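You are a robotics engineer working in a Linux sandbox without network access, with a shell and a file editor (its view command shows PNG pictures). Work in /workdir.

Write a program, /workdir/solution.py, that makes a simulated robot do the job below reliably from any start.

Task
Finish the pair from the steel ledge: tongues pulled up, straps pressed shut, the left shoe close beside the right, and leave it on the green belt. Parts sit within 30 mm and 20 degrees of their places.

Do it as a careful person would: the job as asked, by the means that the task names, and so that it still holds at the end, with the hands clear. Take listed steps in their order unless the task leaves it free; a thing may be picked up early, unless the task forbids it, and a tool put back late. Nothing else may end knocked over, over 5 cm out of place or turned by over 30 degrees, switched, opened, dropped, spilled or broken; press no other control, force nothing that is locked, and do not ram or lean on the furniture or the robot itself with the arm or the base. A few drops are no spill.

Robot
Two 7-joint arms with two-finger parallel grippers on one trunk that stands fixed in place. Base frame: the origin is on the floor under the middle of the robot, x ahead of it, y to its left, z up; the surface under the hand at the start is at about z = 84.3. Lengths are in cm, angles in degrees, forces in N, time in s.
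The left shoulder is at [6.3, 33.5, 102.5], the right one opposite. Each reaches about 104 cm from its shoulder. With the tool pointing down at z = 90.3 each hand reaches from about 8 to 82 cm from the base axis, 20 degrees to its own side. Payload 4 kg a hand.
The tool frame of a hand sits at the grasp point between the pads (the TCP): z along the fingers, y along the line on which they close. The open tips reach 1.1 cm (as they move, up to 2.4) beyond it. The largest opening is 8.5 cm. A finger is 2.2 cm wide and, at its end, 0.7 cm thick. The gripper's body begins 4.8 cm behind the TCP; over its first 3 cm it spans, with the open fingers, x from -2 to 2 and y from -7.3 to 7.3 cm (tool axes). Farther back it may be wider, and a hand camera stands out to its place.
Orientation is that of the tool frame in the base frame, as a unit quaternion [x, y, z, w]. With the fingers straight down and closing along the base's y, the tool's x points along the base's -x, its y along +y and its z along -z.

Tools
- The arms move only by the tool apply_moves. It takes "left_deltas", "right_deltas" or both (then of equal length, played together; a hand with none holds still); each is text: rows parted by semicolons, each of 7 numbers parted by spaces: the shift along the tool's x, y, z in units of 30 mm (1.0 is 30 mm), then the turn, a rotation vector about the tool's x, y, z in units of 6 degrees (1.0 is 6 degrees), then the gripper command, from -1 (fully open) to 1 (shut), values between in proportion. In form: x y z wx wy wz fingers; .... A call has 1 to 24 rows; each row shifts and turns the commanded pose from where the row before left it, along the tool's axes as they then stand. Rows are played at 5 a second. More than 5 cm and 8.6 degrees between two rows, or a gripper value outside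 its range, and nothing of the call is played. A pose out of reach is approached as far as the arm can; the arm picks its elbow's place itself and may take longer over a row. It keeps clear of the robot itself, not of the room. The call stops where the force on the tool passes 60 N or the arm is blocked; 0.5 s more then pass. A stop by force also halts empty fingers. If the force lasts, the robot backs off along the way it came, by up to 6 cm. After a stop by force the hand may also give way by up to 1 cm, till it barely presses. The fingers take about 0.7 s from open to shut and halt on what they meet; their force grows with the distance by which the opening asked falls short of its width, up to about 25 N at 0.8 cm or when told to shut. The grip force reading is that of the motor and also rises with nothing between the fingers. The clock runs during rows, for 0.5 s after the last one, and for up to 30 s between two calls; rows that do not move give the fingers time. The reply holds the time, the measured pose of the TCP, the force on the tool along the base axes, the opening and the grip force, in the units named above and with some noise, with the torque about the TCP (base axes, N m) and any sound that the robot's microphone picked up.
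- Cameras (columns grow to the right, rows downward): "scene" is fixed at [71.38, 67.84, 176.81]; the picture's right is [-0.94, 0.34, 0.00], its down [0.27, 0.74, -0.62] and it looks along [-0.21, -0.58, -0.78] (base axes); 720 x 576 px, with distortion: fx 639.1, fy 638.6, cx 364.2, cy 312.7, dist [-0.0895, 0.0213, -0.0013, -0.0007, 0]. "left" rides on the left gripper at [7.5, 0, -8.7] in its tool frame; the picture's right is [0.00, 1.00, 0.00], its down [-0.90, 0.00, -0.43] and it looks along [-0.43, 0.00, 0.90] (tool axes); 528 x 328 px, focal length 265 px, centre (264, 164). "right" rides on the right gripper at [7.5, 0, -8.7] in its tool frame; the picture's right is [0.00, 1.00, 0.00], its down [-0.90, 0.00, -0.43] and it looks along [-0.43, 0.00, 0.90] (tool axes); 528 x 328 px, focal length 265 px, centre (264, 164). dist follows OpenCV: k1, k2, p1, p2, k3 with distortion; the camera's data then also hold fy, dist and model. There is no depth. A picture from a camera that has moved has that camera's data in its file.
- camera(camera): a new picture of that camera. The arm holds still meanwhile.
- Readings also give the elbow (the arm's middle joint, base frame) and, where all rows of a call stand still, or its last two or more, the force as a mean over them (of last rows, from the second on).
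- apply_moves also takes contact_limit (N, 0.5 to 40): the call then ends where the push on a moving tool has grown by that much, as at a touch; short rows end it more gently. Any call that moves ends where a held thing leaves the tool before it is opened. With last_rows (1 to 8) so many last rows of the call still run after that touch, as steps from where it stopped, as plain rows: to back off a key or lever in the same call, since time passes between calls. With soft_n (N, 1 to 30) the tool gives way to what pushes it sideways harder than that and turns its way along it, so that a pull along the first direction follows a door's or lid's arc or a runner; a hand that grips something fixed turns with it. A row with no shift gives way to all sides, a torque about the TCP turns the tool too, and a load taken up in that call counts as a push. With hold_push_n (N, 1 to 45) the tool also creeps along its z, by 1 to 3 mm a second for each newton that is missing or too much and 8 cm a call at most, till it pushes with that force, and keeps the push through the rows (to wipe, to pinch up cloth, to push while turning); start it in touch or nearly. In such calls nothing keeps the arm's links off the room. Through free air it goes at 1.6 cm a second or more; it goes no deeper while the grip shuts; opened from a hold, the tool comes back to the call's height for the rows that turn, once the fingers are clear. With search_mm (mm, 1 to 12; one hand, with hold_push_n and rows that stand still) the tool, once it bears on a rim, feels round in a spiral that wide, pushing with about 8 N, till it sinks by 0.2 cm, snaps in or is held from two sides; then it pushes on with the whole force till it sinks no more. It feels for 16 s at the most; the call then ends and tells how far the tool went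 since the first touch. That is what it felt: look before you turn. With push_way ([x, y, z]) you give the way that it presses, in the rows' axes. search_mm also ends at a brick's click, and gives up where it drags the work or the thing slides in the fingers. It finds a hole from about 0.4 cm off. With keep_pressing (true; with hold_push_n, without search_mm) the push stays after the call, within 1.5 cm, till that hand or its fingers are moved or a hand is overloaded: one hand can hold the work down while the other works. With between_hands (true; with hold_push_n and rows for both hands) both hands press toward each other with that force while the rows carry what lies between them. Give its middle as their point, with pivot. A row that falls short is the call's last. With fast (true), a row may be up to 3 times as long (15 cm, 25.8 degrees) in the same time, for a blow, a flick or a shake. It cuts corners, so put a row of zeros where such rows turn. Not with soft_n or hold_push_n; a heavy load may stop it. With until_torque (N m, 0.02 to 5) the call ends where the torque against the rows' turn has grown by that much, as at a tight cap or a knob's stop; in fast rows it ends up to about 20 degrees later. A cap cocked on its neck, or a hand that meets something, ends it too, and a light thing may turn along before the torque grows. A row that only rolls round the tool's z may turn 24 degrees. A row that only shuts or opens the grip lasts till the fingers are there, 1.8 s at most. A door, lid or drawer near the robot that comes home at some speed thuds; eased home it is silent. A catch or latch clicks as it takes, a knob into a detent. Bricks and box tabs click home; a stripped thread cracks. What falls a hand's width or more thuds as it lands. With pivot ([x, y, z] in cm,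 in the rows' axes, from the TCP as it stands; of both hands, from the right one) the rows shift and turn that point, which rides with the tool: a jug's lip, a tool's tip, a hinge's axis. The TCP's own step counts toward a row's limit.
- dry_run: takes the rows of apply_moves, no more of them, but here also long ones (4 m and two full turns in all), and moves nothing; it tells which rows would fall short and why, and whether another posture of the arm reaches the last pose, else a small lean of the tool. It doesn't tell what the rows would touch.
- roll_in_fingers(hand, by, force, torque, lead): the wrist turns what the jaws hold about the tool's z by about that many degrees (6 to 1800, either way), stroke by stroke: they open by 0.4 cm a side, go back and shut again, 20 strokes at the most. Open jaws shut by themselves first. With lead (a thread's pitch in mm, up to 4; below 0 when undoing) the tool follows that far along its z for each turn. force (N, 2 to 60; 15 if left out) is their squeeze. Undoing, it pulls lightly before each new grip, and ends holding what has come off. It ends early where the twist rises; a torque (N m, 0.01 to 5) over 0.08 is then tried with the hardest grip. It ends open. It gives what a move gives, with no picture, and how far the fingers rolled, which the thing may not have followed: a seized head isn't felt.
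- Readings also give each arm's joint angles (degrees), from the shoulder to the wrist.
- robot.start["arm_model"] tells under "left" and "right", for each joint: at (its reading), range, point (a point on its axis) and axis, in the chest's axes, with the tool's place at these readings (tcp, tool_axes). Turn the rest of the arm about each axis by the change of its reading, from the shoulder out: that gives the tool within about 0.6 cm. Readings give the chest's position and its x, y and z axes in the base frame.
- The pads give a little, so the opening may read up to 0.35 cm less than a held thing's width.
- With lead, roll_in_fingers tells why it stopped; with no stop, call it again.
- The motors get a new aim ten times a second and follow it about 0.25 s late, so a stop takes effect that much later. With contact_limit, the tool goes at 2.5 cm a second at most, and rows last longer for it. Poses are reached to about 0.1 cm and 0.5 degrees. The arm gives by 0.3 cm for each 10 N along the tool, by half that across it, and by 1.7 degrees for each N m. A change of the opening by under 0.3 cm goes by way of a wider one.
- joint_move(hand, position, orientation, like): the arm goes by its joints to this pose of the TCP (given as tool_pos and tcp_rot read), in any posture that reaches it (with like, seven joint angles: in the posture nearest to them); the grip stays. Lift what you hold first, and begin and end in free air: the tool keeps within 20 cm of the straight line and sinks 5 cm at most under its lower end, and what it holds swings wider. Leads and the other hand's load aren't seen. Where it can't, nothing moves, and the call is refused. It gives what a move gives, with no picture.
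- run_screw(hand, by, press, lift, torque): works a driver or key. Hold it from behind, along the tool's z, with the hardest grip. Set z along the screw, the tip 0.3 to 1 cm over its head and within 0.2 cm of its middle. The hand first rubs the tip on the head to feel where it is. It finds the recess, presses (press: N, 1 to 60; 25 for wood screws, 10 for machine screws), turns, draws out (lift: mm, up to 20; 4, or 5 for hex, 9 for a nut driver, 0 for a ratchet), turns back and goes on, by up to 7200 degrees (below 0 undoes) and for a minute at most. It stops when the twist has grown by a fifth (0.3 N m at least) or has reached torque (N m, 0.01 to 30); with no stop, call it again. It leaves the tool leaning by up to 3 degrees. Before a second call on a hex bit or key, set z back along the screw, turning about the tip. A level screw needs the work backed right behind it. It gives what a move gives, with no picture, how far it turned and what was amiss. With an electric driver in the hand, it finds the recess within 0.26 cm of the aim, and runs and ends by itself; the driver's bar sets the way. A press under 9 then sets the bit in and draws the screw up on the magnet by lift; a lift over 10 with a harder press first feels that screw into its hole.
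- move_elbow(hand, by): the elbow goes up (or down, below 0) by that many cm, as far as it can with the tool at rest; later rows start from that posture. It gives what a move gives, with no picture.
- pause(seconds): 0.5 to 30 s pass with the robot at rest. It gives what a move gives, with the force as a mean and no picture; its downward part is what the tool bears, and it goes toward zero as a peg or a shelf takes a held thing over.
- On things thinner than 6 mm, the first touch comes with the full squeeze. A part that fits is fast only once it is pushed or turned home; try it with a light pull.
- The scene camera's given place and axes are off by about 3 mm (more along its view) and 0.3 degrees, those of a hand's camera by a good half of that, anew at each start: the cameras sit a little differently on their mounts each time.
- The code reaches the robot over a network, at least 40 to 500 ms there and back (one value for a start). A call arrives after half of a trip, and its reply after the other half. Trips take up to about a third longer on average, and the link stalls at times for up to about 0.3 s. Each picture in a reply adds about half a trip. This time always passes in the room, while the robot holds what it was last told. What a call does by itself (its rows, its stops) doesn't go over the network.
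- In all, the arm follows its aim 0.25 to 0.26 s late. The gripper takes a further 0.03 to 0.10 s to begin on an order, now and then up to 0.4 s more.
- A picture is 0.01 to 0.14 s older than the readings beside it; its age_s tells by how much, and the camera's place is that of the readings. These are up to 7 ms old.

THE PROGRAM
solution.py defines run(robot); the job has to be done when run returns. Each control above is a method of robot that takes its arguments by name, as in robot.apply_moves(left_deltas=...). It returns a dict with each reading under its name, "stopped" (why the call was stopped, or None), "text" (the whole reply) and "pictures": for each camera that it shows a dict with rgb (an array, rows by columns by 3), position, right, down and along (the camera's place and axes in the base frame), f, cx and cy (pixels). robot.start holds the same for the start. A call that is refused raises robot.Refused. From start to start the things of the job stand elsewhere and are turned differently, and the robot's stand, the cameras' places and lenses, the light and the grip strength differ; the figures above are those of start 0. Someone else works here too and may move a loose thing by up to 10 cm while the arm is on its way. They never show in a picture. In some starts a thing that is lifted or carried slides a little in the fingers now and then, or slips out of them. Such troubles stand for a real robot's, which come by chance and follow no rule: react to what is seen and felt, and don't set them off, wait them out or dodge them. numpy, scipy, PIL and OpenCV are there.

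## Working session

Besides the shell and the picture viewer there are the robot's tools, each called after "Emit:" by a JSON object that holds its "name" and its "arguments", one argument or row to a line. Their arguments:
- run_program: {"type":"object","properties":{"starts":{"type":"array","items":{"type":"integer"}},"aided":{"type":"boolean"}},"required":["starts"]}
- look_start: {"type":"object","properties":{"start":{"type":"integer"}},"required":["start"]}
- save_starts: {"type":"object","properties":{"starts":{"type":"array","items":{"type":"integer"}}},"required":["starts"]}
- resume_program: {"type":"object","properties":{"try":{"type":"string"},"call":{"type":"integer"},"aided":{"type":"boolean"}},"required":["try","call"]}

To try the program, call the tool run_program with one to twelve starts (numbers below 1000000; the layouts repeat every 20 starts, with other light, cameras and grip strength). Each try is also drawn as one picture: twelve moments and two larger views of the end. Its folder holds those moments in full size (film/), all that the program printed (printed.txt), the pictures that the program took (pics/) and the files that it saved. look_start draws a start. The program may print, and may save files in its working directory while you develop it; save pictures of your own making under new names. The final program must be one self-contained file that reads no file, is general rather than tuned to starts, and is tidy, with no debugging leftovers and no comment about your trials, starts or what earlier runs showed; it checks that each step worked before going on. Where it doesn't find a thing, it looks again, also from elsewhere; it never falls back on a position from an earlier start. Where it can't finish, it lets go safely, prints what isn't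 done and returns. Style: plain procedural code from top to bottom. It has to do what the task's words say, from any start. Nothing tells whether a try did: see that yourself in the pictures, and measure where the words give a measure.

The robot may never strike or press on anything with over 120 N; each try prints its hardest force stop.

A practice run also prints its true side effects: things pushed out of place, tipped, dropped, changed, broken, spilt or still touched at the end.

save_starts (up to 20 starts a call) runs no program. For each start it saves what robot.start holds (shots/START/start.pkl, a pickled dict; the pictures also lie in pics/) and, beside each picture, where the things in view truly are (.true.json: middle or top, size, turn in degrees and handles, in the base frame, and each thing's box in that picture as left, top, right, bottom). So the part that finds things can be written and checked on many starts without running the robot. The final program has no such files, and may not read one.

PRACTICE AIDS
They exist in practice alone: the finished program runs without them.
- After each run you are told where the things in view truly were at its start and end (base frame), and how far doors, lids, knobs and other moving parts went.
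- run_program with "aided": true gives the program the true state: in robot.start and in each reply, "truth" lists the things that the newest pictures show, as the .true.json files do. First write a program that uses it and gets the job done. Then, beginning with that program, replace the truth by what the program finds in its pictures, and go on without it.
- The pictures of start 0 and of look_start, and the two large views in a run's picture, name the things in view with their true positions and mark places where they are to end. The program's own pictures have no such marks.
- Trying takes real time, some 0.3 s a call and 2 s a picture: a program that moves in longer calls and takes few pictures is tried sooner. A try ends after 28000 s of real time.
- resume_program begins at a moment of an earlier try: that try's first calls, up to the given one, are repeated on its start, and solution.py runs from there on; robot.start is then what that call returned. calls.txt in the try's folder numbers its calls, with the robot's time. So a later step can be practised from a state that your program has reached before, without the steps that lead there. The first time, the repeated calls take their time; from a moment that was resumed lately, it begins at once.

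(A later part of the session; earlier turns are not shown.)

View /tmp/o.png

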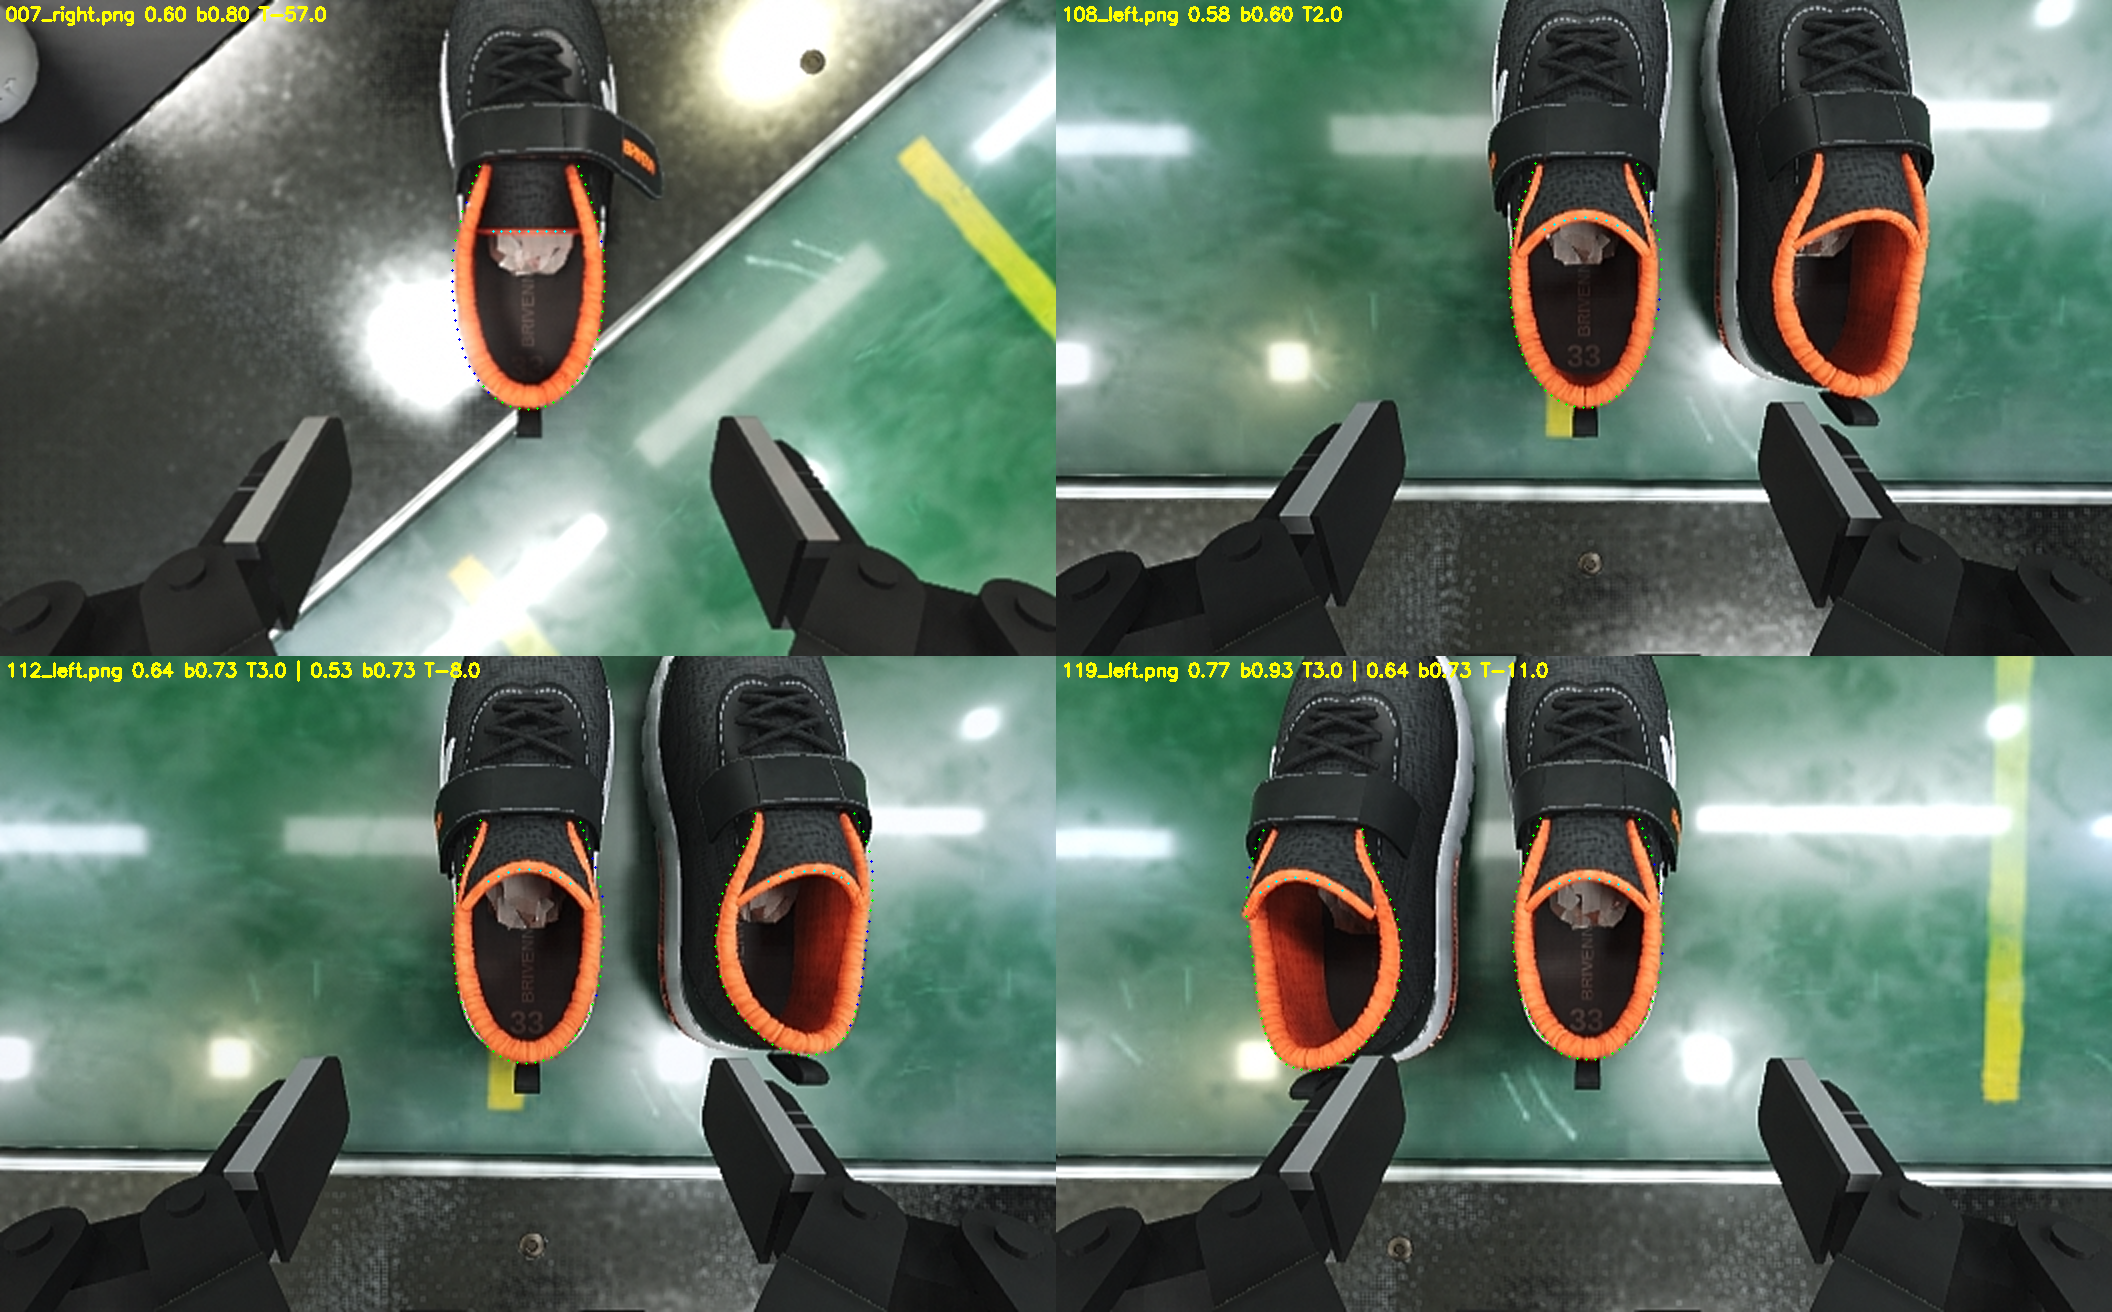

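Emit:
{"name": "run_program", "arguments": {
  "starts": [26,27,28,29,30,31,33,34],
  "aided": true
}}

```text
start 26: the program ran to its end; ended at 174 s after 97 calls; force stops 0; side effects: none; picture: runs/010_start26/film.png
truly, at the start (base frame, cm): green belt top [70.0, -5.0, 84.3], turned -90.0 degrees; left shoe of junior size middle [33.0, 28.8, 89.7], turned -21.0 degrees; right shoe of junior size middle [43.2, -1.7, 89.7], turned 129.0 degrees; right shoe strap root middle [43.2, -2.0, 93.1], turned to 2.7 degrees (shut 0.0, open 28.0); right shoe strap middle middle [41.6, 0.2, 92.9], turned to 11.0 degrees (shut 0.0, open 36.0); right shoe tongue middle [44.8, -0.4, 92.1], turned to -55.0 degrees (shut 0.0, open -55.0); right shoe strap middle [40.8, 2.1, 91.5], turned to 20.0 degrees (shut 0.0, open 45.0); left shoe strap root middle [33.3, 28.9, 93.2], turned to 7.6 degrees (shut 0.0, open 33.0); paper wad middle [42.0, -2.8, 88.5], turned 130.0 degrees; left shoe strap middle middle [30.9, 30.1, 93.5], turned to 28.8 degrees (shut 0.0, open 54.0); left shoe tongue middle [32.3, 26.9, 92.2], turned to -55.0 degrees (shut 0.0, open -55.0); left shoe strap middle [28.5, 30.8, 93.2], turned to 32.0 degrees (shut 0.0, open 57.0); paper wad middle [33.5, 30.3, 88.5], turned -21.0 degrees; finished right shoe tongue middle [63.2, 49.2, 92.8], turned to -0.0 degrees (shut 0.0, open -55.0); finished right shoe strap middle middle [65.2, 46.6, 91.8], turned to -0.0 degrees (shut 0.0, open 45.0); finished right shoe strap root middle [65.7, 49.2, 92.4], turned to 0.0 degrees (shut 0.0, open 32.0)
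truly, at the end (base frame, cm): left shoe of junior size middle [66.1, 4.7, 89.0], turned -91.0 degrees; right shoe of junior size middle [65.9, -5.1, 89.0], turned -90.0 degrees; right shoe tongue middle [63.5, -5.0, 92.9], turned to 6.0 degrees (shut 0.0, open -55.0); right shoe strap middle middle [65.8, -7.4, 91.9], turned to -3.6 degrees (shut 0.0, open 36.0); right shoe strap root middle [66.0, -4.8, 92.4], turned to 2.1 degrees (shut 0.0, open 28.0); right shoe strap middle [64.9, -8.6, 89.9], turned to 2.7 degrees (shut 0.0, open 45.0); left shoe tongue middle [63.7, 4.6, 93.0], turned to 6.7 degrees (shut 0.0, open -55.0); left shoe strap root middle [66.2, 4.4, 92.4], turned to 1.0 degrees (shut 0.0, open 33.0); paper wad middle [67.4, -5.0, 87.8], turned -89.0 degrees; left shoe strap middle middle [66.0, 7.0, 91.9], turned to -0.7 degrees (shut 0.0, open 54.0); left shoe strap middle [65.1, 8.2, 89.9], turned to -1.3 degrees (shut 0.0, open 57.0); paper wad middle [67.7, 4.7, 87.8], turned -90.0 degrees
truly, parts that move: right shoe strap root turns from 0 (shut) to 28 (open) degrees: 2.7 at the start, 0 to 2.7 on the way, 2.1 at the end; right shoe strap middle turns from 0 (shut) to 36 (open) degrees: 11 at the start, -3.6 to 11 on the way, -3.6 at the end; right shoe tongue turns from 0 (shut) to -55 (open) degrees: -55 at the start, -55 to 6 on the way, 6 at the end; right shoe strap turns from 0 (shut) to 45 (open) degrees: 20 at the start, -0.9 to 20 on the way, 2.7 at the end; left shoe strap root turns from 0 (shut) to 33 (open) degrees: 7.6 at the start, -1.2 to 7.6 on the way, 1 at the end; left shoe strap middle turns from 0 (shut) to 54 (open) degrees: 28.8 at the start, -0.7 to 28.8 on the way, -0.7 at the end; left shoe tongue turns from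 0 (shut) to -55 (open) degrees: -55 at the start, -55 to 6.7 on the way, 6.7 at the end; left shoe strap turns from 0 (shut) to 57 (open) degrees: 32 at the start, -2.7 to 32 on the way, -1.3 at the end
The pair is finished and stands on the belt.

start 27: the program ran to its end; ended at 158 s after 97 calls; force stops 0; side effects: none; picture: runs/010_start27/film.png
truly, at the start (base frame, cm): green belt top [65.0, 0.0, 84.3], turned -90.0 degrees; left shoe of junior size middle [38.4, 26.6, 89.7], turned 151.0 degrees; right shoe of junior size middle [30.7, -0.2, 89.7], turned 134.0 degrees; left shoe strap middle middle [40.3, 25.0, 93.5], turned to 28.8 degrees (shut 0.0, open 54.0); left shoe strap middle [42.6, 24.0, 93.2], turned to 32.0 degrees (shut 0.0, open 57.0); left shoe strap root middle [38.1, 26.5, 93.2], turned to 7.6 degrees (shut 0.0, open 33.0); left shoe tongue middle [39.3, 28.4, 92.1], turned to -55.0 degrees (shut 0.0, open -55.0); paper wad middle [37.7, 25.1, 88.5], turned 151.0 degrees; right shoe strap root middle [30.7, -0.5, 93.1], turned to 2.7 degrees (shut 0.0, open 28.0); right shoe tongue middle [32.2, 1.2, 92.2], turned to -55.0 degrees (shut 0.0, open -55.0); right shoe strap middle middle [28.9, 1.5, 92.9], turned to 11.0 degrees (shut 0.0, open 36.0); paper wad middle [29.6, -1.4, 88.5], turned 135.0 degrees; right shoe strap middle [28.0, 3.4, 91.5], turned to 20.0 degrees (shut 0.0, open 45.0); finished right shoe strap middle [59.2, 50.5, 89.9], turned to 0.1 degrees (shut 0.0, open 47.0); finished right shoe strap middle middle [60.2, 51.6, 91.8], turned to -0.0 degrees (shut 0.0, open 45.0); finished right shoe tongue middle [58.2, 54.2, 92.8], turned to -0.0 degrees (shut 0.0, open -55.0)
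truly, at the end (base frame, cm): green belt top [65.0, 0.0, 84.3], turned -90.0 degrees; left shoe of junior size middle [61.4, 5.2, 89.0], turned -90.0 degrees; right shoe of junior size middle [61.1, -5.0, 89.0], turned -90.0 degrees; right shoe tongue middle [58.8, -5.0, 93.0], turned to 10.0 degrees (shut 0.0, open -55.0); right shoe strap middle middle [61.0, -7.4, 91.8], turned to -1.8 degrees (shut 0.0, open 36.0); right shoe strap root middle [61.3, -4.8, 92.4], turned to 0.5 degrees (shut 0.0, open 28.0); right shoe strap middle [60.1, -8.6, 89.9], turned to 3.9 degrees (shut 0.0, open 45.0); left shoe tongue middle [59.2, 5.2, 93.1], turned to 10.9 degrees (shut 0.0, open -55.0); left shoe strap root middle [61.6, 5.0, 92.3], turned to -1.5 degrees (shut 0.0, open 33.0); paper wad middle [62.7, -4.9, 87.8], turned -89.0 degrees; left shoe strap middle middle [61.3, 7.6, 91.7], turned to 1.8 degrees (shut 0.0, open 54.0); left shoe strap middle [60.4, 8.8, 89.8], turned to -0.4 degrees (shut 0.0, open 57.0); paper wad middle [63.1, 5.4, 87.8], turned -90.0 degrees
truly, parts that move: left shoe strap middle turns from 0 (shut) to 54 (open) degrees: 28.8 at the start, 1.8 to 28.8 on the way, 1.8 at the end; left shoe strap turns from 0 (shut) to 57 (open) degrees: 32 at the start, -2.8 to 32 on the way, -0.4 at the end; left shoe strap root turns from 0 (shut) to 33 (open) degrees: 7.6 at the start, -1.8 to 7.6 on the way, -1.5 at the end; left shoe tongue turns from 0 (shut) to -55 (open) degrees: -55 at the start, -55 to 10.9 on the way, 10.9 at the end; right shoe strap root turns from 0 (shut) to 28 (open) degrees: 2.7 at the start, -0.4 to 2.7 on the way, 0.5 at the end; right shoe tongue turns from 0 (shut) to -55 (open) degrees: -55 at the start, -55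 to 10 on the way, 10 at the end; right shoe strap middle turns from 0 (shut) to 36 (open) degrees: 11 at the start, -1.8 to 11 on the way, -1.8 at the end; right shoe strap turns from 0 (shut) to 45 (open) degrees: 20 at the start, -1.4 to 20 on the way, 3.9 at the end
The pair is finished and stands on the belt.

start 28: the program ran to its end; ended at 237 s after 142 calls; force stops 0; side effects: none; picture: runs/010_start28/film.png
truly, at the start (base frame, cm): green belt top [65.0, -5.0, 84.3], turned -90.0 degrees; left shoe of junior size middle [27.1, 19.9, 89.7], turned 165.0 degrees; right shoe of junior size middle [32.7, -1.1, 89.7], turned -101.0 degrees; left shoe strap middle [31.8, 18.5, 93.2], turned to 32.0 degrees (shut 0.0, open 57.0); left shoe strap middle middle [29.3, 18.9, 93.5], turned to 28.8 degrees (shut 0.0, open 54.0); left shoe strap root middle [26.8, 19.8, 93.2], turned to 7.6 degrees (shut 0.0, open 33.0); left shoe tongue middle [27.6, 21.9, 92.2], turned to -55.0 degrees (shut 0.0, open -55.0); right shoe strap middle middle [32.4, -3.5, 92.9], turned to 11.0 degrees (shut 0.0, open 36.0); right shoe strap middle [31.3, -5.4, 91.5], turned to 20.0 degrees (shut 0.0, open 45.0); right shoe strap root middle [33.0, -0.9, 93.1], turned to 2.7 degrees (shut 0.0, open 28.0); finished right shoe strap middle [59.2, 45.5, 89.9], turned to 0.1 degrees (shut 0.0, open 47.0); finished right shoe strap middle middle [60.2, 46.6, 91.8], turned to -0.0 degrees (shut 0.0, open 45.0); finished right shoe tongue middle [58.2, 49.2, 92.8], turned to -0.0 degrees (shut 0.0, open -55.0); finished right shoe strap root middle [60.7, 49.2, 92.4], turned to 0.0 degrees (shut 0.0, open 32.0); finished right shoe of junior size middle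 [60.5, 48.9, 89.0], turned -95.0 degrees
truly, at the end (base frame, cm): left shoe of junior size middle [60.9, 5.2, 89.0], turned -90.0 degrees; right shoe of junior size middle [60.4, -4.9, 89.0], turned -91.0 degrees; right shoe tongue middle [58.1, -4.8, 92.9], turned to 4.2 degrees (shut 0.0, open -55.0); right shoe strap middle middle [60.3, -7.3, 91.8], turned to -1.5 degrees (shut 0.0, open 36.0); right shoe strap root middle [60.6, -4.7, 92.4], turned to 0.3 degrees (shut 0.0, open 28.0); right shoe strap middle [59.3, -8.4, 89.9], turned to 3.8 degrees (shut 0.0, open 45.0); left shoe tongue middle [58.6, 5.1, 93.1], turned to 11.8 degrees (shut 0.0, open -55.0); left shoe strap root middle [61.0, 4.9, 92.4], turned to -0.1 degrees (shut 0.0, open 33.0); paper wad middle [62.0, -4.8, 87.7], turned -90.0 degrees; left shoe strap middle middle [60.8, 7.5, 91.8], turned to 1.2 degrees (shut 0.0, open 54.0); left shoe strap middle [59.9, 8.7, 89.9], turned to -2.2 degrees (shut 0.0, open 57.0); paper wad middle [62.5, 5.3, 87.8], turned -89.0 degrees
truly, parts that move: left shoe strap turns from 0 (shut) to 57 (open) degrees: 32 at the start, -2.8 to 32 on the way, -2.2 at the end; left shoe strap middle turns from 0 (shut) to 54 (open) degrees: 28.8 at the start, 0.9 to 28.8 on the way, 1.2 at the end; left shoe strap root turns from 0 (shut) to 33 (open) degrees: 7.6 at the start, -0.4 to 7.6 on the way, -0.1 at the end; left shoe tongue turns from 0 (shut) to -55 (open) degrees: -55 at the start, -55 to 11.8 on the way, 11.8 at the end; right shoe strap middle turns from 0 (shut) to 36 (open) degrees: 11 at the start, -1.5 to 11 on the way, -1.5 at the end; right shoe strap turns from 0 (shut) to 45 (open) degrees: 20 at the start, -1.6 to 20 on the way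, 3.8 at the end; right shoe strap root turns from 0 (shut) to 28 (open) degrees: 2.7 at the start, -0.7 to 3 on the way, 0.3 at the end; finished right shoe strap turns from 0 (shut) to 47 (open) degrees: 0.1 at the start, 0.1 to 0.1 on the way, 0.1 at the end
The pair is finished and stands on the belt.

start 29: the program ran to its end; ended at 200 s after 120 calls; force stops 0; side effects: none; picture: runs/010_start29/film.png
truly, at the start (base frame, cm): green belt top [75.0, -10.0, 84.3], turned -90.0 degrees; left shoe of junior size middle [44.8, 22.8, 89.7], turned 89.0 degrees; right shoe of junior size middle [36.3, 3.4, 89.7], turned 155.0 degrees; left shoe strap middle [44.5, 17.9, 93.2], turned to 32.0 degrees (shut 0.0, open 57.0); left shoe strap middle middle [44.3, 20.4, 93.5], turned to 28.8 degrees (shut 0.0, open 54.0); left shoe strap root middle [44.6, 23.1, 93.2], turned to 7.6 degrees (shut 0.0, open 33.0); left shoe tongue middle [46.8, 22.8, 92.1], turned to -55.0 degrees (shut 0.0, open -55.0); right shoe tongue middle [37.1, 5.2, 92.2], turned to -55.0 degrees (shut 0.0, open -55.0); right shoe strap root middle [36.4, 3.1, 93.1], turned to 2.7 degrees (shut 0.0, open 28.0); right shoe strap middle middle [34.0, 4.3, 92.9], turned to 11.0 degrees (shut 0.0, open 36.0); paper wad middle [43.2, 22.8, 88.5], turned 89.0 degrees; right shoe strap middle [32.5, 5.7, 91.5], turned to 20.0 degrees (shut 0.0, open 45.0); paper wad middle [35.7, 1.9, 88.5], turned 156.0 degrees; finished right shoe strap middle [69.2, 40.5, 89.9], turned to 0.1 degrees (shut 0.0, open 47.0); finished right shoe tongue middle [68.2, 44.2, 92.8], turned to -0.0 degrees (shut 0.0, open -55.0); finished right shoe strap middle middle [70.2, 41.6, 91.8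], turned to -0.0 degrees (shut 0.0, open 45.0)
truly, at the end (base frame, cm): green belt top [75.0, -10.0, 84.3], turned -90.0 degrees; left shoe of junior size middle [66.9, 5.3, 89.0], turned -90.0 degrees; right shoe of junior size middle [66.7, -4.8, 89.0], turned -90.0 degrees; right shoe tongue middle [64.5, -4.8, 93.1], turned to 12.0 degrees (shut 0.0, open -55.0); right shoe strap middle middle [66.6, -7.2, 91.8], turned to -0.6 degrees (shut 0.0, open 36.0); right shoe strap root middle [66.9, -4.6, 92.4], turned to -0.3 degrees (shut 0.0, open 28.0); right shoe strap middle [65.7, -8.4, 89.9], turned to 4.1 degrees (shut 0.0, open 45.0); left shoe tongue middle [64.6, 5.2, 93.1], turned to 12.0 degrees (shut 0.0, open -55.0); left shoe strap root middle [67.0, 5.0, 92.4], turned to 0.6 degrees (shut 0.0, open 33.0); paper wad middle [68.3, -4.7, 87.8], turned -89.0 degrees; left shoe strap middle middle [66.8, 7.6, 91.9], turned to 1.4 degrees (shut 0.0, open 54.0); left shoe strap middle [66.0, 8.8, 90.0], turned to -3.7 degrees (shut 0.0, open 57.0); paper wad middle [68.6, 5.4, 87.8], turned -90.0 degrees
truly, parts that move: left shoe strap turns from 0 (shut) to 57 (open) degrees: 32 at the start, -4 to 32 on the way, -3.7 at the end; left shoe strap middle turns from 0 (shut) to 54 (open) degrees: 28.8 at the start, 0.4 to 28.8 on the way, 1.4 at the end; left shoe strap root turns from 0 (shut) to 33 (open) degrees: 7.6 at the start, 0.6 to 7.7 on the way, 0.6 at the end; left shoe tongue turns from 0 (shut) to -55 (open) degrees: -55 at the start, -55 to 12 on the way, 12 at the end; right shoe tongue turns from 0 (shut) to -55 (open) degrees: -55 at the start, -55 to 12 on the way, 12 at the end; right shoe strap root turns from 0 (shut) to 28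 (open) degrees: 2.7 at the start, -1.2 to 3 on the way, -0.3 at the end; right shoe strap middle turns from 0 (shut) to 36 (open) degrees: 11 at the start, -0.6 to 11 on the way, -0.6 at the end; right shoe strap turns from 0 (shut) to 45 (open) degrees: 20 at the start, -0.5 to 20 on the way, 4.1 at the end
The pair is finished and stands on the belt.

start 30: the program ran to its end; ended at 185 s after 97 calls; force stops 0; side effects: none; picture: runs/010_start30/film.png
truly, at the start (base frame, cm): green belt top [80.0, -10.0, 84.3], turned -90.0 degrees; left shoe of junior size middle [45.0, 20.1, 89.7], turned -58.0 degrees; right shoe of junior size middle [45.0, -10.8, 89.7], turned -126.0 degrees; left shoe strap middle middle [44.1, 22.4, 93.5], turned to 28.8 degrees (shut 0.0, open 54.0); left shoe strap root middle [45.4, 20.0, 93.2], turned to 7.6 degrees (shut 0.0, open 33.0); left shoe strap middle [42.6, 24.4, 93.2], turned to 32.0 degrees (shut 0.0, open 57.0); left shoe tongue middle [43.4, 19.0, 92.2], turned to -55.0 degrees (shut 0.0, open -55.0); right shoe strap middle middle [43.7, -12.8, 92.9], turned to 11.0 degrees (shut 0.0, open 36.0); right shoe strap middle [42.0, -14.1, 91.5], turned to 20.0 degrees (shut 0.0, open 45.0); right shoe strap root middle [45.3, -10.7, 93.1], turned to 2.7 degrees (shut 0.0, open 28.0); right shoe tongue middle [43.4, -9.6, 92.2], turned to -55.0 degrees (shut 0.0, open -55.0); paper wad middle [46.4, 21.0, 88.5], turned -58.0 degrees; paper wad middle [46.4, -11.6, 88.5], turned -125.0 degrees
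truly, at the end (base frame, cm): green belt top [80.0, -10.0, 84.3], turned -90.0 degrees; left shoe of junior size middle [71.6, 5.1, 89.0], turned -90.0 degrees; right shoe of junior size middle [71.7, -5.0, 89.0], turned -90.0 degrees; right shoe tongue middle [69.4, -4.9, 92.9], turned to 5.5 degrees (shut 0.0, open -55.0); right shoe strap root middle [71.9, -4.7, 92.4], turned to -0.7 degrees (shut 0.0, open 28.0); right shoe strap middle middle [71.6, -7.3, 91.8], turned to -0.4 degrees (shut 0.0, open 36.0); right shoe strap middle [70.7, -8.6, 89.9], turned to 5.8 degrees (shut 0.0, open 45.0); left shoe tongue middle [69.3, 5.0, 92.9], turned to 5.9 degrees (shut 0.0, open -55.0); left shoe strap root middle [71.8, 4.9, 92.4], turned to 1.6 degrees (shut 0.0, open 33.0); paper wad middle [73.3, -4.9, 87.8], turned -89.0 degrees; left shoe strap middle middle [71.6, 7.5, 91.9], turned to -0.1 degrees (shut 0.0, open 54.0); left shoe strap middle [70.7, 8.6, 90.0], turned to -3.0 degrees (shut 0.0, open 57.0); paper wad middle [73.3, 5.2, 87.8], turned -89.0 degrees
truly, parts that move: left shoe strap middle turns from 0 (shut) to 54 (open) degrees: 28.8 at the start, -0.7 to 28.8 on the way, -0.1 at the end; left shoe strap root turns from 0 (shut) to 33 (open) degrees: 7.6 at the start, -0.5 to 7.6 on the way, 1.6 at the end; left shoe strap turns from 0 (shut) to 57 (open) degrees: 32 at the start, -3.1 to 32 on the way, -3 at the end; left shoe tongue turns from 0 (shut) to -55 (open) degrees: -55 at the start, -55 to 5.9 on the way, 5.9 at the end; right shoe strap middle turns from 0 (shut) to 36 (open) degrees: 11 at the start, -0.4 to 11 on the way, -0.4 at the end; right shoe strap turns from 0 (shut) to 45 (open) degrees: 20 at the start, 1.4 to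 20 on the way, 5.8 at the end; right shoe strap root turns from 0 (shut) to 28 (open) degrees: 2.7 at the start, -1.4 to 2.7 on the way, -0.7 at the end; right shoe tongue turns from 0 (shut) to -55 (open) degrees: -55 at the start, -55 to 5.5 on the way, 5.5 at the end
The pair is finished and stands on the belt.

start 31: the program ran to its end; ended at 154 s after 96 calls; force stops 0; side effects: none; picture: runs/010_start31/film.png
truly, at the start (base frame, cm): green belt top [75.0, -10.0, 84.3], turned -90.0 degrees; left shoe of junior size middle [40.2, 19.8, 89.7], turned -117.0 degrees; right shoe of junior size middle [40.0, -13.4, 89.7], turned 116.0 degrees; right shoe strap root middle [39.9, -13.7, 93.1], turned to 2.7 degrees (shut 0.0, open 28.0); right shoe tongue middle [41.8, -12.5, 92.2], turned to -55.0 degrees (shut 0.0, open -55.0); right shoe strap middle middle [38.8, -11.2, 92.9], turned to 11.0 degrees (shut 0.0, open 36.0); right shoe strap middle [38.6, -9.1, 91.5], turned to 20.0 degrees (shut 0.0, open 45.0); paper wad middle [38.6, -14.2, 88.5], turned 117.0 degrees; left shoe strap root middle [40.2, 19.5, 93.2], turned to 7.6 degrees (shut 0.0, open 33.0); left shoe strap middle middle [41.7, 21.8, 93.5], turned to 28.8 degrees (shut 0.0, open 54.0); left shoe strap middle [42.6, 24.1, 93.2], turned to 32.0 degrees (shut 0.0, open 57.0); left shoe tongue middle [38.3, 20.7, 92.2], turned to -55.0 degrees (shut 0.0, open -55.0); paper wad middle [41.6, 19.2, 88.5], turned -117.0 degrees; finished right shoe strap middle [69.2, 40.5, 89.9], turned to 0.1 degrees (shut 0.0, open 47.0); finished right shoe tongue middle [68.2, 44.2, 92.8], turned to -0.0 degrees (shut 0.0, open -55.0); finished right shoe strap middle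 middle [70.2, 41.6, 91.8], turned to -0.0 degrees (shut 0.0, open 45.0)
truly, at the end (base frame, cm): green belt top [75.0, -10.0, 84.3], turned -90.0 degrees; left shoe of junior size middle [67.1, 4.9, 89.0], turned -89.0 degrees; right shoe of junior size middle [66.6, -5.2, 89.0], turned -90.0 degrees; right shoe tongue middle [64.3, -5.1, 92.9], turned to 5.5 degrees (shut 0.0, open -55.0); right shoe strap middle middle [66.5, -7.5, 91.8], turned to -1.7 degrees (shut 0.0, open 36.0); right shoe strap root middle [66.8, -5.0, 92.4], turned to 0.4 degrees (shut 0.0, open 28.0); right shoe strap middle [65.6, -8.7, 89.9], turned to 3.9 degrees (shut 0.0, open 45.0); left shoe tongue middle [64.8, 4.8, 93.0], turned to 10.3 degrees (shut 0.0, open -55.0); left shoe strap root middle [67.2, 4.7, 92.3], turned to -1.0 degrees (shut 0.0, open 33.0); paper wad middle [68.2, -5.1, 87.8], turned -89.0 degrees; left shoe strap middle middle [66.9, 7.2, 91.8], turned to 1.4 degrees (shut 0.0, open 54.0); paper wad middle [68.7, 4.9, 87.8], turned -90.0 degrees
truly, parts that move: right shoe strap root turns from 0 (shut) to 28 (open) degrees: 2.7 at the start, -0.4 to 2.9 on the way, 0.4 at the end; right shoe tongue turns from 0 (shut) to -55 (open) degrees: -55 at the start, -55 to 5.5 on the way, 5.5 at the end; right shoe strap middle turns from 0 (shut) to 36 (open) degrees: 11 at the start, -1.7 to 11 on the way, -1.7 at the end; right shoe strap turns from 0 (shut) to 45 (open) degrees: 20 at the start, -0.8 to 20 on the way, 3.9 at the end; left shoe strap root turns from 0 (shut) to 33 (open) degrees: 7.6 at the start, -1.2 to 7.6 on the way, -1 at the end; left shoe strap middle turns from 0 (shut) to 54 (open) degrees: 28.8 at the start, 1 to 28.8 on the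 way, 1.4 at the end; left shoe strap turns from 0 (shut) to 57 (open) degrees: 32 at the start, -2.6 to 32 on the way, -1.2 at the end; left shoe tongue turns from 0 (shut) to -55 (open) degrees: -55 at the start, -55 to 10.3 on the way, 10.3 at the end
The pair is finished and stands on the belt.

start 33: the program ran to its end; ended at 196 s after 105 calls; force stops 0; side effects: none; picture: runs/010_start33/film.png
truly, at the start (base frame, cm): green belt top [80.0, -10.0, 84.3], turned -90.0 degrees; left shoe of junior size middle [51.8, 29.5, 89.7], turned -109.0 degrees; right shoe of junior size middle [43.9, 3.4, 89.7], turned -13.0 degrees; left shoe strap root middle [51.9, 29.2, 93.2], turned to 7.6 degrees (shut 0.0, open 33.0); left shoe strap middle middle [53.0, 31.7, 93.5], turned to 28.8 degrees (shut 0.0, open 54.0); left shoe tongue middle [49.9, 30.1, 92.2], turned to -55.0 degrees (shut 0.0, open -55.0); left shoe strap middle [53.6, 34.1, 93.2], turned to 32.0 degrees (shut 0.0, open 57.0); paper wad middle [53.3, 29.1, 88.5], turned -109.0 degrees; right shoe tongue middle [43.4, 1.5, 92.2], turned to -55.0 degrees (shut 0.0, open -55.0); right shoe strap middle middle [46.3, 3.0, 92.9], turned to 11.0 degrees (shut 0.0, open 36.0); right shoe strap root middle [43.7, 3.7, 93.1], turned to 2.7 degrees (shut 0.0, open 28.0); right shoe strap middle [48.1, 1.9, 91.5], turned to 20.0 degrees (shut 0.0, open 45.0); paper wad middle [44.1, 5.0, 88.5], turned -12.0 degrees; finished right shoe tongue middle [73.2, 44.2, 92.8], turned to -0.0 degrees (shut 0.0, open -55.0); finished right shoe strap middle [74.2, 40.5, 89.9], turned to 0.1 degrees (shut 0.0, open 47.0); finished right shoe strap middle middle [75.2, 41.6, 91.8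], turned to -0.0 degrees (shut 0.0, open 45.0)
truly, at the end (base frame, cm): green belt top [80.0, -10.0, 84.3], turned -90.0 degrees; left shoe of junior size middle [71.1, 5.1, 89.0], turned -91.0 degrees; right shoe of junior size middle [71.4, -5.0, 89.0], turned -90.0 degrees; right shoe tongue middle [69.1, -5.0, 93.0], turned to 10.0 degrees (shut 0.0, open -55.0); right shoe strap middle middle [71.4, -7.4, 91.9], turned to -3.6 degrees (shut 0.0, open 36.0); right shoe strap root middle [71.6, -4.8, 92.4], turned to 2.0 degrees (shut 0.0, open 28.0); right shoe strap middle [70.5, -8.6, 89.9], turned to 3.2 degrees (shut 0.0, open 45.0); left shoe tongue middle [68.8, 5.0, 93.0], turned to 10.3 degrees (shut 0.0, open -55.0); left shoe strap root middle [71.2, 4.8, 92.3], turned to -0.7 degrees (shut 0.0, open 33.0); paper wad middle [73.0, -4.9, 87.8], turned -89.0 degrees; left shoe strap middle middle [71.0, 7.4, 91.8], turned to 0.8 degrees (shut 0.0, open 54.0); paper wad middle [72.8, 5.1, 87.8], turned -90.0 degrees
truly, parts that move: left shoe strap root turns from 0 (shut) to 33 (open) degrees: 7.6 at the start, -1.1 to 7.9 on the way, -0.7 at the end; left shoe strap middle turns from 0 (shut) to 54 (open) degrees: 28.8 at the start, 0.8 to 28.8 on the way, 0.8 at the end; left shoe tongue turns from 0 (shut) to -55 (open) degrees: -55 at the start, -55 to 10.4 on the way, 10.3 at the end; left shoe strap turns from 0 (shut) to 57 (open) degrees: 32 at the start, -2.8 to 32 on the way, -0.9 at the end; right shoe tongue turns from 0 (shut) to -55 (open) degrees: -55 at the start, -55 to 10 on the way, 10 at the end; right shoe strap middle turns from 0 (shut) to 36 (open) degrees: 11 at the start, -3.6 to 11 on the way, -3.6 at the end; right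 shoe strap root turns from 0 (shut) to 28 (open) degrees: 2.7 at the start, -0.4 to 2.8 on the way, 2 at the end; right shoe strap turns from 0 (shut) to 45 (open) degrees: 20 at the start, -1.1 to 20 on the way, 3.2 at the end
The pair is finished and stands on the belt.

start 34: the program ran to its end; ended at 190 s after 102 calls; force stops 0; side effects: none; picture: runs/010_start34/film.png
truly, at the start (base frame, cm): green belt top [65.0, 5.0, 84.3], turned -90.0 degrees; left shoe of junior size middle [27.1, 33.7, 89.7], turned -31.0 degrees; right shoe of junior size middle [25.9, 8.3, 89.7], turned -1.0 degrees; right shoe strap middle [30.4, 7.6, 91.5], turned to 20.0 degrees (shut 0.0, open 45.0); right shoe strap middle middle [28.4, 8.3, 92.9], turned to 11.0 degrees (shut 0.0, open 36.0); right shoe strap root middle [25.7, 8.5, 93.1], turned to 2.7 degrees (shut 0.0, open 28.0); paper wad middle [25.9, 9.9, 88.5], turned 0.0 degrees; left shoe strap root middle [27.4, 33.8, 93.2], turned to 7.6 degrees (shut 0.0, open 33.0); finished right shoe tongue middle [58.2, 59.2, 92.8], turned to -0.0 degrees (shut 0.0, open -55.0); finished right shoe strap middle middle [60.2, 56.6, 91.8], turned to -0.0 degrees (shut 0.0, open 45.0); left shoe strap middle middle [25.2, 35.4, 93.5], turned to 28.8 degrees (shut 0.0, open 54.0); finished right shoe strap middle [59.2, 55.5, 89.9], turned to 0.1 degrees (shut 0.0, open 47.0); finished right shoe strap root middle [60.7, 59.2, 92.4], turned to 0.0 degrees (shut 0.0, open 32.0); left shoe strap middle [23.0, 36.5, 93.2], turned to 32.0 degrees (shut 0.0, open 57.0); finished right shoe of junior size middle [60.5, 58.9, 89.0], turned -95.0 degrees; paper wad middle [62.0, 58.9, 87.8], turned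 -95.0 degrees
truly, at the end (base frame, cm): green belt top [65.0, 5.0, 84.3], turned -90.0 degrees; left shoe of junior size middle [60.8, 5.1, 89.0], turned -89.0 degrees; right shoe of junior size middle [60.8, -5.1, 89.0], turned -90.0 degrees; right shoe tongue middle [58.5, -5.1, 92.9], turned to 5.4 degrees (shut 0.0, open -55.0); right shoe strap middle middle [60.7, -7.5, 91.8], turned to -1.0 degrees (shut 0.0, open 36.0); right shoe strap root middle [60.9, -4.9, 92.4], turned to -0.1 degrees (shut 0.0, open 28.0); right shoe strap middle [59.8, -8.7, 89.9], turned to 4.4 degrees (shut 0.0, open 45.0); left shoe tongue middle [58.5, 5.0, 92.9], turned to 6.5 degrees (shut 0.0, open -55.0); left shoe strap root middle [61.0, 4.9, 92.4], turned to 0.5 degrees (shut 0.0, open 33.0); paper wad middle [62.4, -5.0, 87.8], turned -89.0 degrees; left shoe strap middle middle [60.7, 7.5, 91.9], turned to 1.4 degrees (shut 0.0, open 54.0); left shoe strap middle [59.8, 8.6, 89.9], turned to -3.5 degrees (shut 0.0, open 57.0); paper wad middle [62.5, 5.2, 87.8], turned -89.0 degrees; finished right shoe tongue middle [58.2, 59.2, 92.8], turned to -0.0 degrees (shut 0.0, open -55.0); finished right shoe strap middle middle [60.2, 56.6, 91.8], turned to -0.0 degrees (shut 0.0, open 45.0); finished right shoe strap root middle [60.7, 59.2, 92.4], turned to 0.0 degrees (shut 0.0, open 32.0)
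truly, parts that move: right shoe strap turns from 0 (shut) to 45 (open) degrees: 20 at the start, -0.2 to 20 on the way, 4.4 at the end; right shoe strap middle turns from 0 (shut) to 36 (open) degrees: 11 at the start, -1 to 11 on the way, -1 at the end; right shoe strap root turns from 0 (shut) to 28 (open) degrees: 2.7 at the start, -0.9 to 2.7 on the way, -0.1 at the end; left shoe strap root turns from 0 (shut) to 33 (open) degrees: 7.6 at the start, 0.5 to 7.6 on the way, 0.5 at the end; finished right shoe tongue turns from 0 (shut) to -55 (open) degrees: -0 at the start, -0 to -0 on the way, -0 at the end; finished right shoe strap middle turns from 0 (shut) to 45 (open) degrees: -0 at the start, -0 to -0 on the way, -0 at the end; left shoe strap middle turns from 0 (shut) to 54 (open) degrees: 28.8 at the start, 0.3 to 28.8 on the way, 1.4 at the end; finished right shoe strap turns from 0 (shut) to 47 (open) degrees: 0.1 at the start, 0.1 to 0.1 on the way, 0.1 at the end
The pair is finished and stands on the belt.
```

```bash
cd /workdir && python3 dev/rep.py 010
```

```text
===== runs/010_start26 The pair is finished and stands on the belt.
s93/84/77/59 s95 s86/81/80/69 
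 pull_tongue None: {left 25 0 18} s82/58 s75 Lo0 Ro46 T-54 s72 T1 =>-55.0 6.0 
 pull_tongue None: {left 25 0 20} s90 s77 Lo60 Ro0 T-52 s77 T2 =>6.7 6.0 
 press_strap left: {left 20 0 20} s88/59 s72 s79 Ls40 Lo5 =>[1.0, -0.6, -1.3] [2.3, 10.8, 19.7] 
 press_strap right: {left 20 0 18} s81/61 s77 s78 Rs52 Ro0 =>[1.0, -0.6, -1.3] [2.1, -3.6, 2.7] s86/75/74/65 
 carry right: {left 20 0 18 10 2} s72/60 s71 s77 s75/74/70/61 
 carry left: {left 20 0 20 10 2} s90 s73 c80 s79/77 
 check left: {left 25 0 18} s93/75 s76/75 T2 s86/54 Ls35 Lo0 
 check right: {left 25 0 18} s93/86 s78/72 T1 s88/76 Rs40 Ro0 cpu 5.598
===== runs/010_start27 The pair is finished and stands on the belt.
s95/93 s- s86/82 
 pull_tongue None: {left 25 0 18} s80 s83 Lo0 Ro58 T-58 s82 T10 =>-55.0 10.0 
 pull_tongue None: {left 25 0 20} s96 s86 Lo60 Ro0 T-58 s86 T11 =>10.9 10.0 
 press_strap left: {left 20 0 20} s87 s91 s88 Ls26 Lo0 =>[-1.5, 1.8, -0.4] [2.4, 10.8, 19.7] 
 press_strap right: {left 20 0 18} s90 s89 s89 Rs29 Ro0 =>[-1.5, 1.8, -0.4] [0.5, -1.8, 3.9] s88/86 
 carry right: {left 20 0 18 10 2} s91 s89 c62 s86 s84/77 
 carry left: {left 20 0 20 10 2} s89 s87 c80 s87/72 
 check left: {left 25 0 20} s93/79 s83/70 T11 s96/69 Ls26 Lo0 
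 check right: {left 25 0 18} s89/83 s84/78 T10 s92/79 Rs26 Ro0 cpu 4.758
===== runs/010_start28 The pair is finished and stands on the belt.
s95/91 s- s- 
 pull_tongue None: {right 25 0 20} s93/66 s84 Lo0 Ro56 T-58 s83 T-2 =>-55.0 -3.8 
 pull_tongue None: {left 25 0 16} s86 s66 Lo37 Ro0 T-50 s67 T6 =>11.8 -3.8 
 press_strap left: {left 20 0 19} s87 s67 s73 Ls40 Lo0 =>[-0.1, 1.1, -2.2] [2.9, 10.8, 19.7] 
 press_strap right: {left 20 0 18} s81/54 s61 s71 Rs48 Ro0 =>[-0.1, 1.1, -2.2] [0.3, -1.5, 3.8] s89/73 
 carry right: {left 20 0 18 10 2} s85/54 s68 c62 s66 s88/77 
 carry left: {left 20 0 17 10 2} s88 s74 c80 s71/69 
 check left: {left 25 0 20} s91/75 s67/65 T5 s78/64 Ls28 Lo0 
 check right: {left 25 0 18} s86/83 s72/66 T-11 s72/72 Rs43 Ro0 
 pull_tongue right: {left 25 0 18} s89/83 s75/65 Lo0 Ro0 T-12 s69/65 T-12 {left 25 0 18} s85/80 s74/64 Lo0 Ro0 T-12 s69/64 T-11 {left 25 0 18} s88/82 s72/64 Lo0 Ro0 T-11 s68/67 T-4 =>11.8 4.2 
 check left: {left 25 0 20} s91/78 s66/65 T6 s79/68 Ls30 Lo0 
 check right: {left 25 0 18} s87/84 s68/64 T-3 s78/71 Rs51 Ro0 cpu 7.706
===== runs/010_start29 The pair is finished and stands on the belt.
s94/92 s- s91/82/57 
 pull_tongue None: {left 25 0 18} s83/70 s80 Lo0 Ro55 T-58 s73 T-12 {left 25 0 18} s81/57 s80 Lo0 Ro56 T-11 s81 T12 =>-55.0 12.0 
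 pull_tongue None: {left 20 1 12} s90/68/54 s85 Lo58 Ro0 T-58 s85 T-11 {left 20 1 12} s89/70 s84 Lo59 Ro0 T-11 s84 T12 =>12.0 12.0 
 press_strap left: {left 20 0 15} s83/68 s83 s89 Ls25 Lo0 =>[0.6, 1.5, -3.7] [2.8, 10.7, 19.6] 
 press_strap right: {left 20 0 18} s72/71 s80 s85 Rs34 Ro0 =>[0.6, 1.5, -3.7] [-0.3, -0.6, 4.1] s90/84 
 carry right: {left 20 0 18 10 2} s81/77 s83 c84 s81 s92/77 
 carry left: {left 10 1 18 10 2} s88/66/63/60 s85 c102 s74 
 check left: {left 25 0 20} s77/70 s77/58 T11 s87/59 Ls17 Lo0 
 check right: {left 25 0 18} s81/72 s81/76 T11 s85/66 Rs32 Ro0 cpu 7.276
===== runs/010_start30 The pair is finished and stands on the belt.
s86/81 s62 s96/76 
 pull_tongue None: {right 25 0 20} s76 s70 Lo4 Ro54 T-56 s75 T2 =>-55.0 5.5 
 pull_tongue None: {right 25 0 18} s93/58 s78 Lo73 Ro2 T-55 s79 T2 =>5.9 5.5 
 press_strap left: {right 20 0 18} s91/62 s77 s71 Ls42 Lo3 =>[1.6, -0.1, -3.0] [2.5, 10.8, 19.7] 
 press_strap right: {right 20 0 20} s91 s79 s88 Rs59 Ro4 =>[1.6, -0.1, -3.0] [-0.7, -0.4, 5.8] s83/81 
 carry right: {right 20 0 20 10 2} s91 s81 c61 s80 s79/72 
 carry left: {left 20 0 17 10 2} s90 s81 c79 s78/73 
 check left: {left 25 0 20} s90/85 s81/72 T1 s91/69 Ls47 Lo0 
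 check right: {left 25 0 18} s95/92 s80/73 T0 s94/77 Rs60 Ro0 cpu 5.615
===== runs/010_start31 The pair is finished and stands on the belt.
s94/88 s73 s68/61/54 
 pull_tongue None: {left 25 0 15} s89 s79 Lo0 Ro60 T-58 s77 T5 =>-55.0 5.5 
 pull_tongue None: {left 20 1 9} !!13 None ['left hand out of reach, approached as far as the arm can: row 3 (row 3: joint 6 at its end (1 is at th s93 s87 Lo75 Ro0 T-58 s86 T11 =>10.3 5.5 
 press_strap left: {left 20 0 20} s89 s86 s86 Ls35 Lo0 =>[-1.0, 1.4, -1.3] [2.4, 10.8, 19.7] 
 press_strap right: {left 20 0 18} s89 s80 s94 Rs37 Ro0 =>[-1.0, 1.4, -1.3] [0.4, -1.7, 3.9] s94/78 
 carry right: {left 20 0 18 10 2} s91 s80 c62 s86 s88/81 
 carry left: {left 20 0 20 10 2} s94 s87 c79 s85/75 
 check left: {left 25 0 18} s92/81 s87/79 T9 s96/72 Ls34 Lo0 
 check right: {left 25 0 18} s87/83 s80/78 T5 s96/75 Rs37 Ro0 cpu 5.466
===== runs/010_start33 The pair is finished and stands on the belt.
s92/87/76/70 s94 s65 
 pull_tongue None: {right 25 0 20} s87 s83 Lo7 Ro66 T-58 s85 T8 =>-55.0 10.0 
 pull_tongue None: {left 25 0 17} s71 s58 Lo77 Ro6 T-39 s59 T-1 =>10.4 10.0 
 press_strap left: {left 20 0 20} s70 s58 s66 Ls50 Lo1 =>[-0.7, 0.8, -0.9] [2.5, 10.8, 19.7] 
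 press_strap right: {left 20 0 18} s- 
 find_again right: s86/74/71/66 {right 20 0 17} s81 s79 s88 Rs43 Ro5 =>[-0.7, 0.8, -0.9] [2.0, -3.6, 3.2] s85/74/70/66 
 carry right: {right 20 0 20 10 2} s83 s73 c67 s62 s75/72/71 
 carry left: {left 20 0 17 10 2} s73 s58 c85 s- 
 find_again left: s74/71/71/65 
 check left: {left 25 0 17} s58 s58 T-2 s53 Ls42 Lo0 
 check right: {left 25 0 18} s77/76 s57/57 T-3 s61/58 Rs26 Ro0 cpu 6.121
===== runs/010_start34 The pair is finished and stands on the belt.
s93/70/68 s- s61 
 pull_tongue None: {left 25 0 20} s83 s76 Lo0 Ro57 T-58 s81 T7 =>5.4 
 pull_tongue None: {right 25 0 15} s86 s68 Lo56 Ro1 T-50 s69 T0 =>6.5 5.4 
 press_strap left: {left 0 2 9} s60 s53 s62 Ls40 Lo0 =>[0.5, 1.4, -3.5] [2.4, 10.8, 19.7] 
 press_strap right: {left 20 0 20} s82 s76 s83 Rs35 Ro0 =>[0.5, 1.4, -3.5] [-0.1, -1.0, 4.4] s82/81/67 
 carry right: {left 20 0 20 10 2} s74 s76 c66 s79 s84/76/67 
 carry left: {right 20 0 15 10 2} s89 s68 c85 s74/72 
 check left: {right 25 0 18} s95/81 s75/70 T0 s85/67 Ls43 Lo0 
 check right: {right 25 0 20} s94/89 s78/68 T-1 s83/72 Rs58 Ro0 cpu 5.403
```

```bash
cd /workdir && cat > dev/data.py <<'EOF'
import glob,re,ast,json,os,numpy as np
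def dataset(pattern='runs/0*'):
    out=[]
    for d in sorted(glob.glob(pattern)):
        if not os.path.exists(d+'/log.txt'): continue
        L=open(d+'/log.txt').read().split('\n')
        if not any(l.startswith('      true') for l in L): continue
        pics=[f for f in sorted(glob.glob(d+'/pics/*.png')) if '/000_' not in f]
        st={}; i=0; stage=''; pend=None
        for l in L:
            if l.startswith('      true'):
                for part in l[11:].split(' | '):
                    m=re.match(r'([LR]) (\[.*?\]) (\S+) t(\S+) T(\S+) S(\[.*\])',part)
                    c=ast.literal_eval(m[2])
                    st[m[1]]={'pose':[c[0],c[1],c[2]-4.7,float(m[3])],'tilt':float(m[4]),'T':ast.literal_eval(m[5]),'S':ast.literal_eval(m[6])}
                if pend is not None: pend['truth']=dict(st)
            elif l.startswith('>>'): stage=l.split()[1]
            elif re.match(r'\d+ camera',l):
                assert pics[i].endswith(l.split()[2]+'.png'),(pics[i],l)
                pend={'file':pics[i],'cam':l.split()[2],'truth':dict(st),'stage':stage,'run':d}; out.append(pend); i+=1
            elif re.match(r'\d+ ',l): pend=None
    return out
def moves(pattern):
    for d in sorted(glob.glob(pattern)):
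        st={}; prev=''; held=False
        for l in open(d+'/log.txt').read().split('\n'):
            if l.startswith('      true'):
                for part in l[11:].split(' | '):
                    m=re.match(r'([LR]) (\[.*?\]) (\S+) t(\S+)',part); c=np.array(ast.literal_eval(m[2]))
                    if m[1] in st and np.linalg.norm(c-st[m[1]])>1.5 and not re.search(r'w[67]\.',prev): print(d,prev[:60],m[1],st[m[1]],c,m[3])
                    st[m[1]]=c
            elif re.match(r'\d+ ',l): prev=l
if __name__=='__main__':
    print(len(dataset())); moves('runs/00[89]*'); moves('runs/01*')
EOF
python3 dev/data.py; P=runs/010_start33/pics; ls $P | grep left.png | tr '\n' ' '
```

```text
377
runs/009_start1 11 apply_moves left t36 [46.06, -0.54, 92.68] F[2.6, 1.7, 3. R [48.3  9.7 91.3] [44.8  3.8 89.7] 17.0
000_left.png 023_left.png 026_left.png 034_left.png 037_left.png 040_left.png 049_left.png 053_left.png 095_left.png 098_left.png 110_left.png 116_left.png 118_left.png 120_left.png 123_left.png 125_left.png 127_left.png 
```

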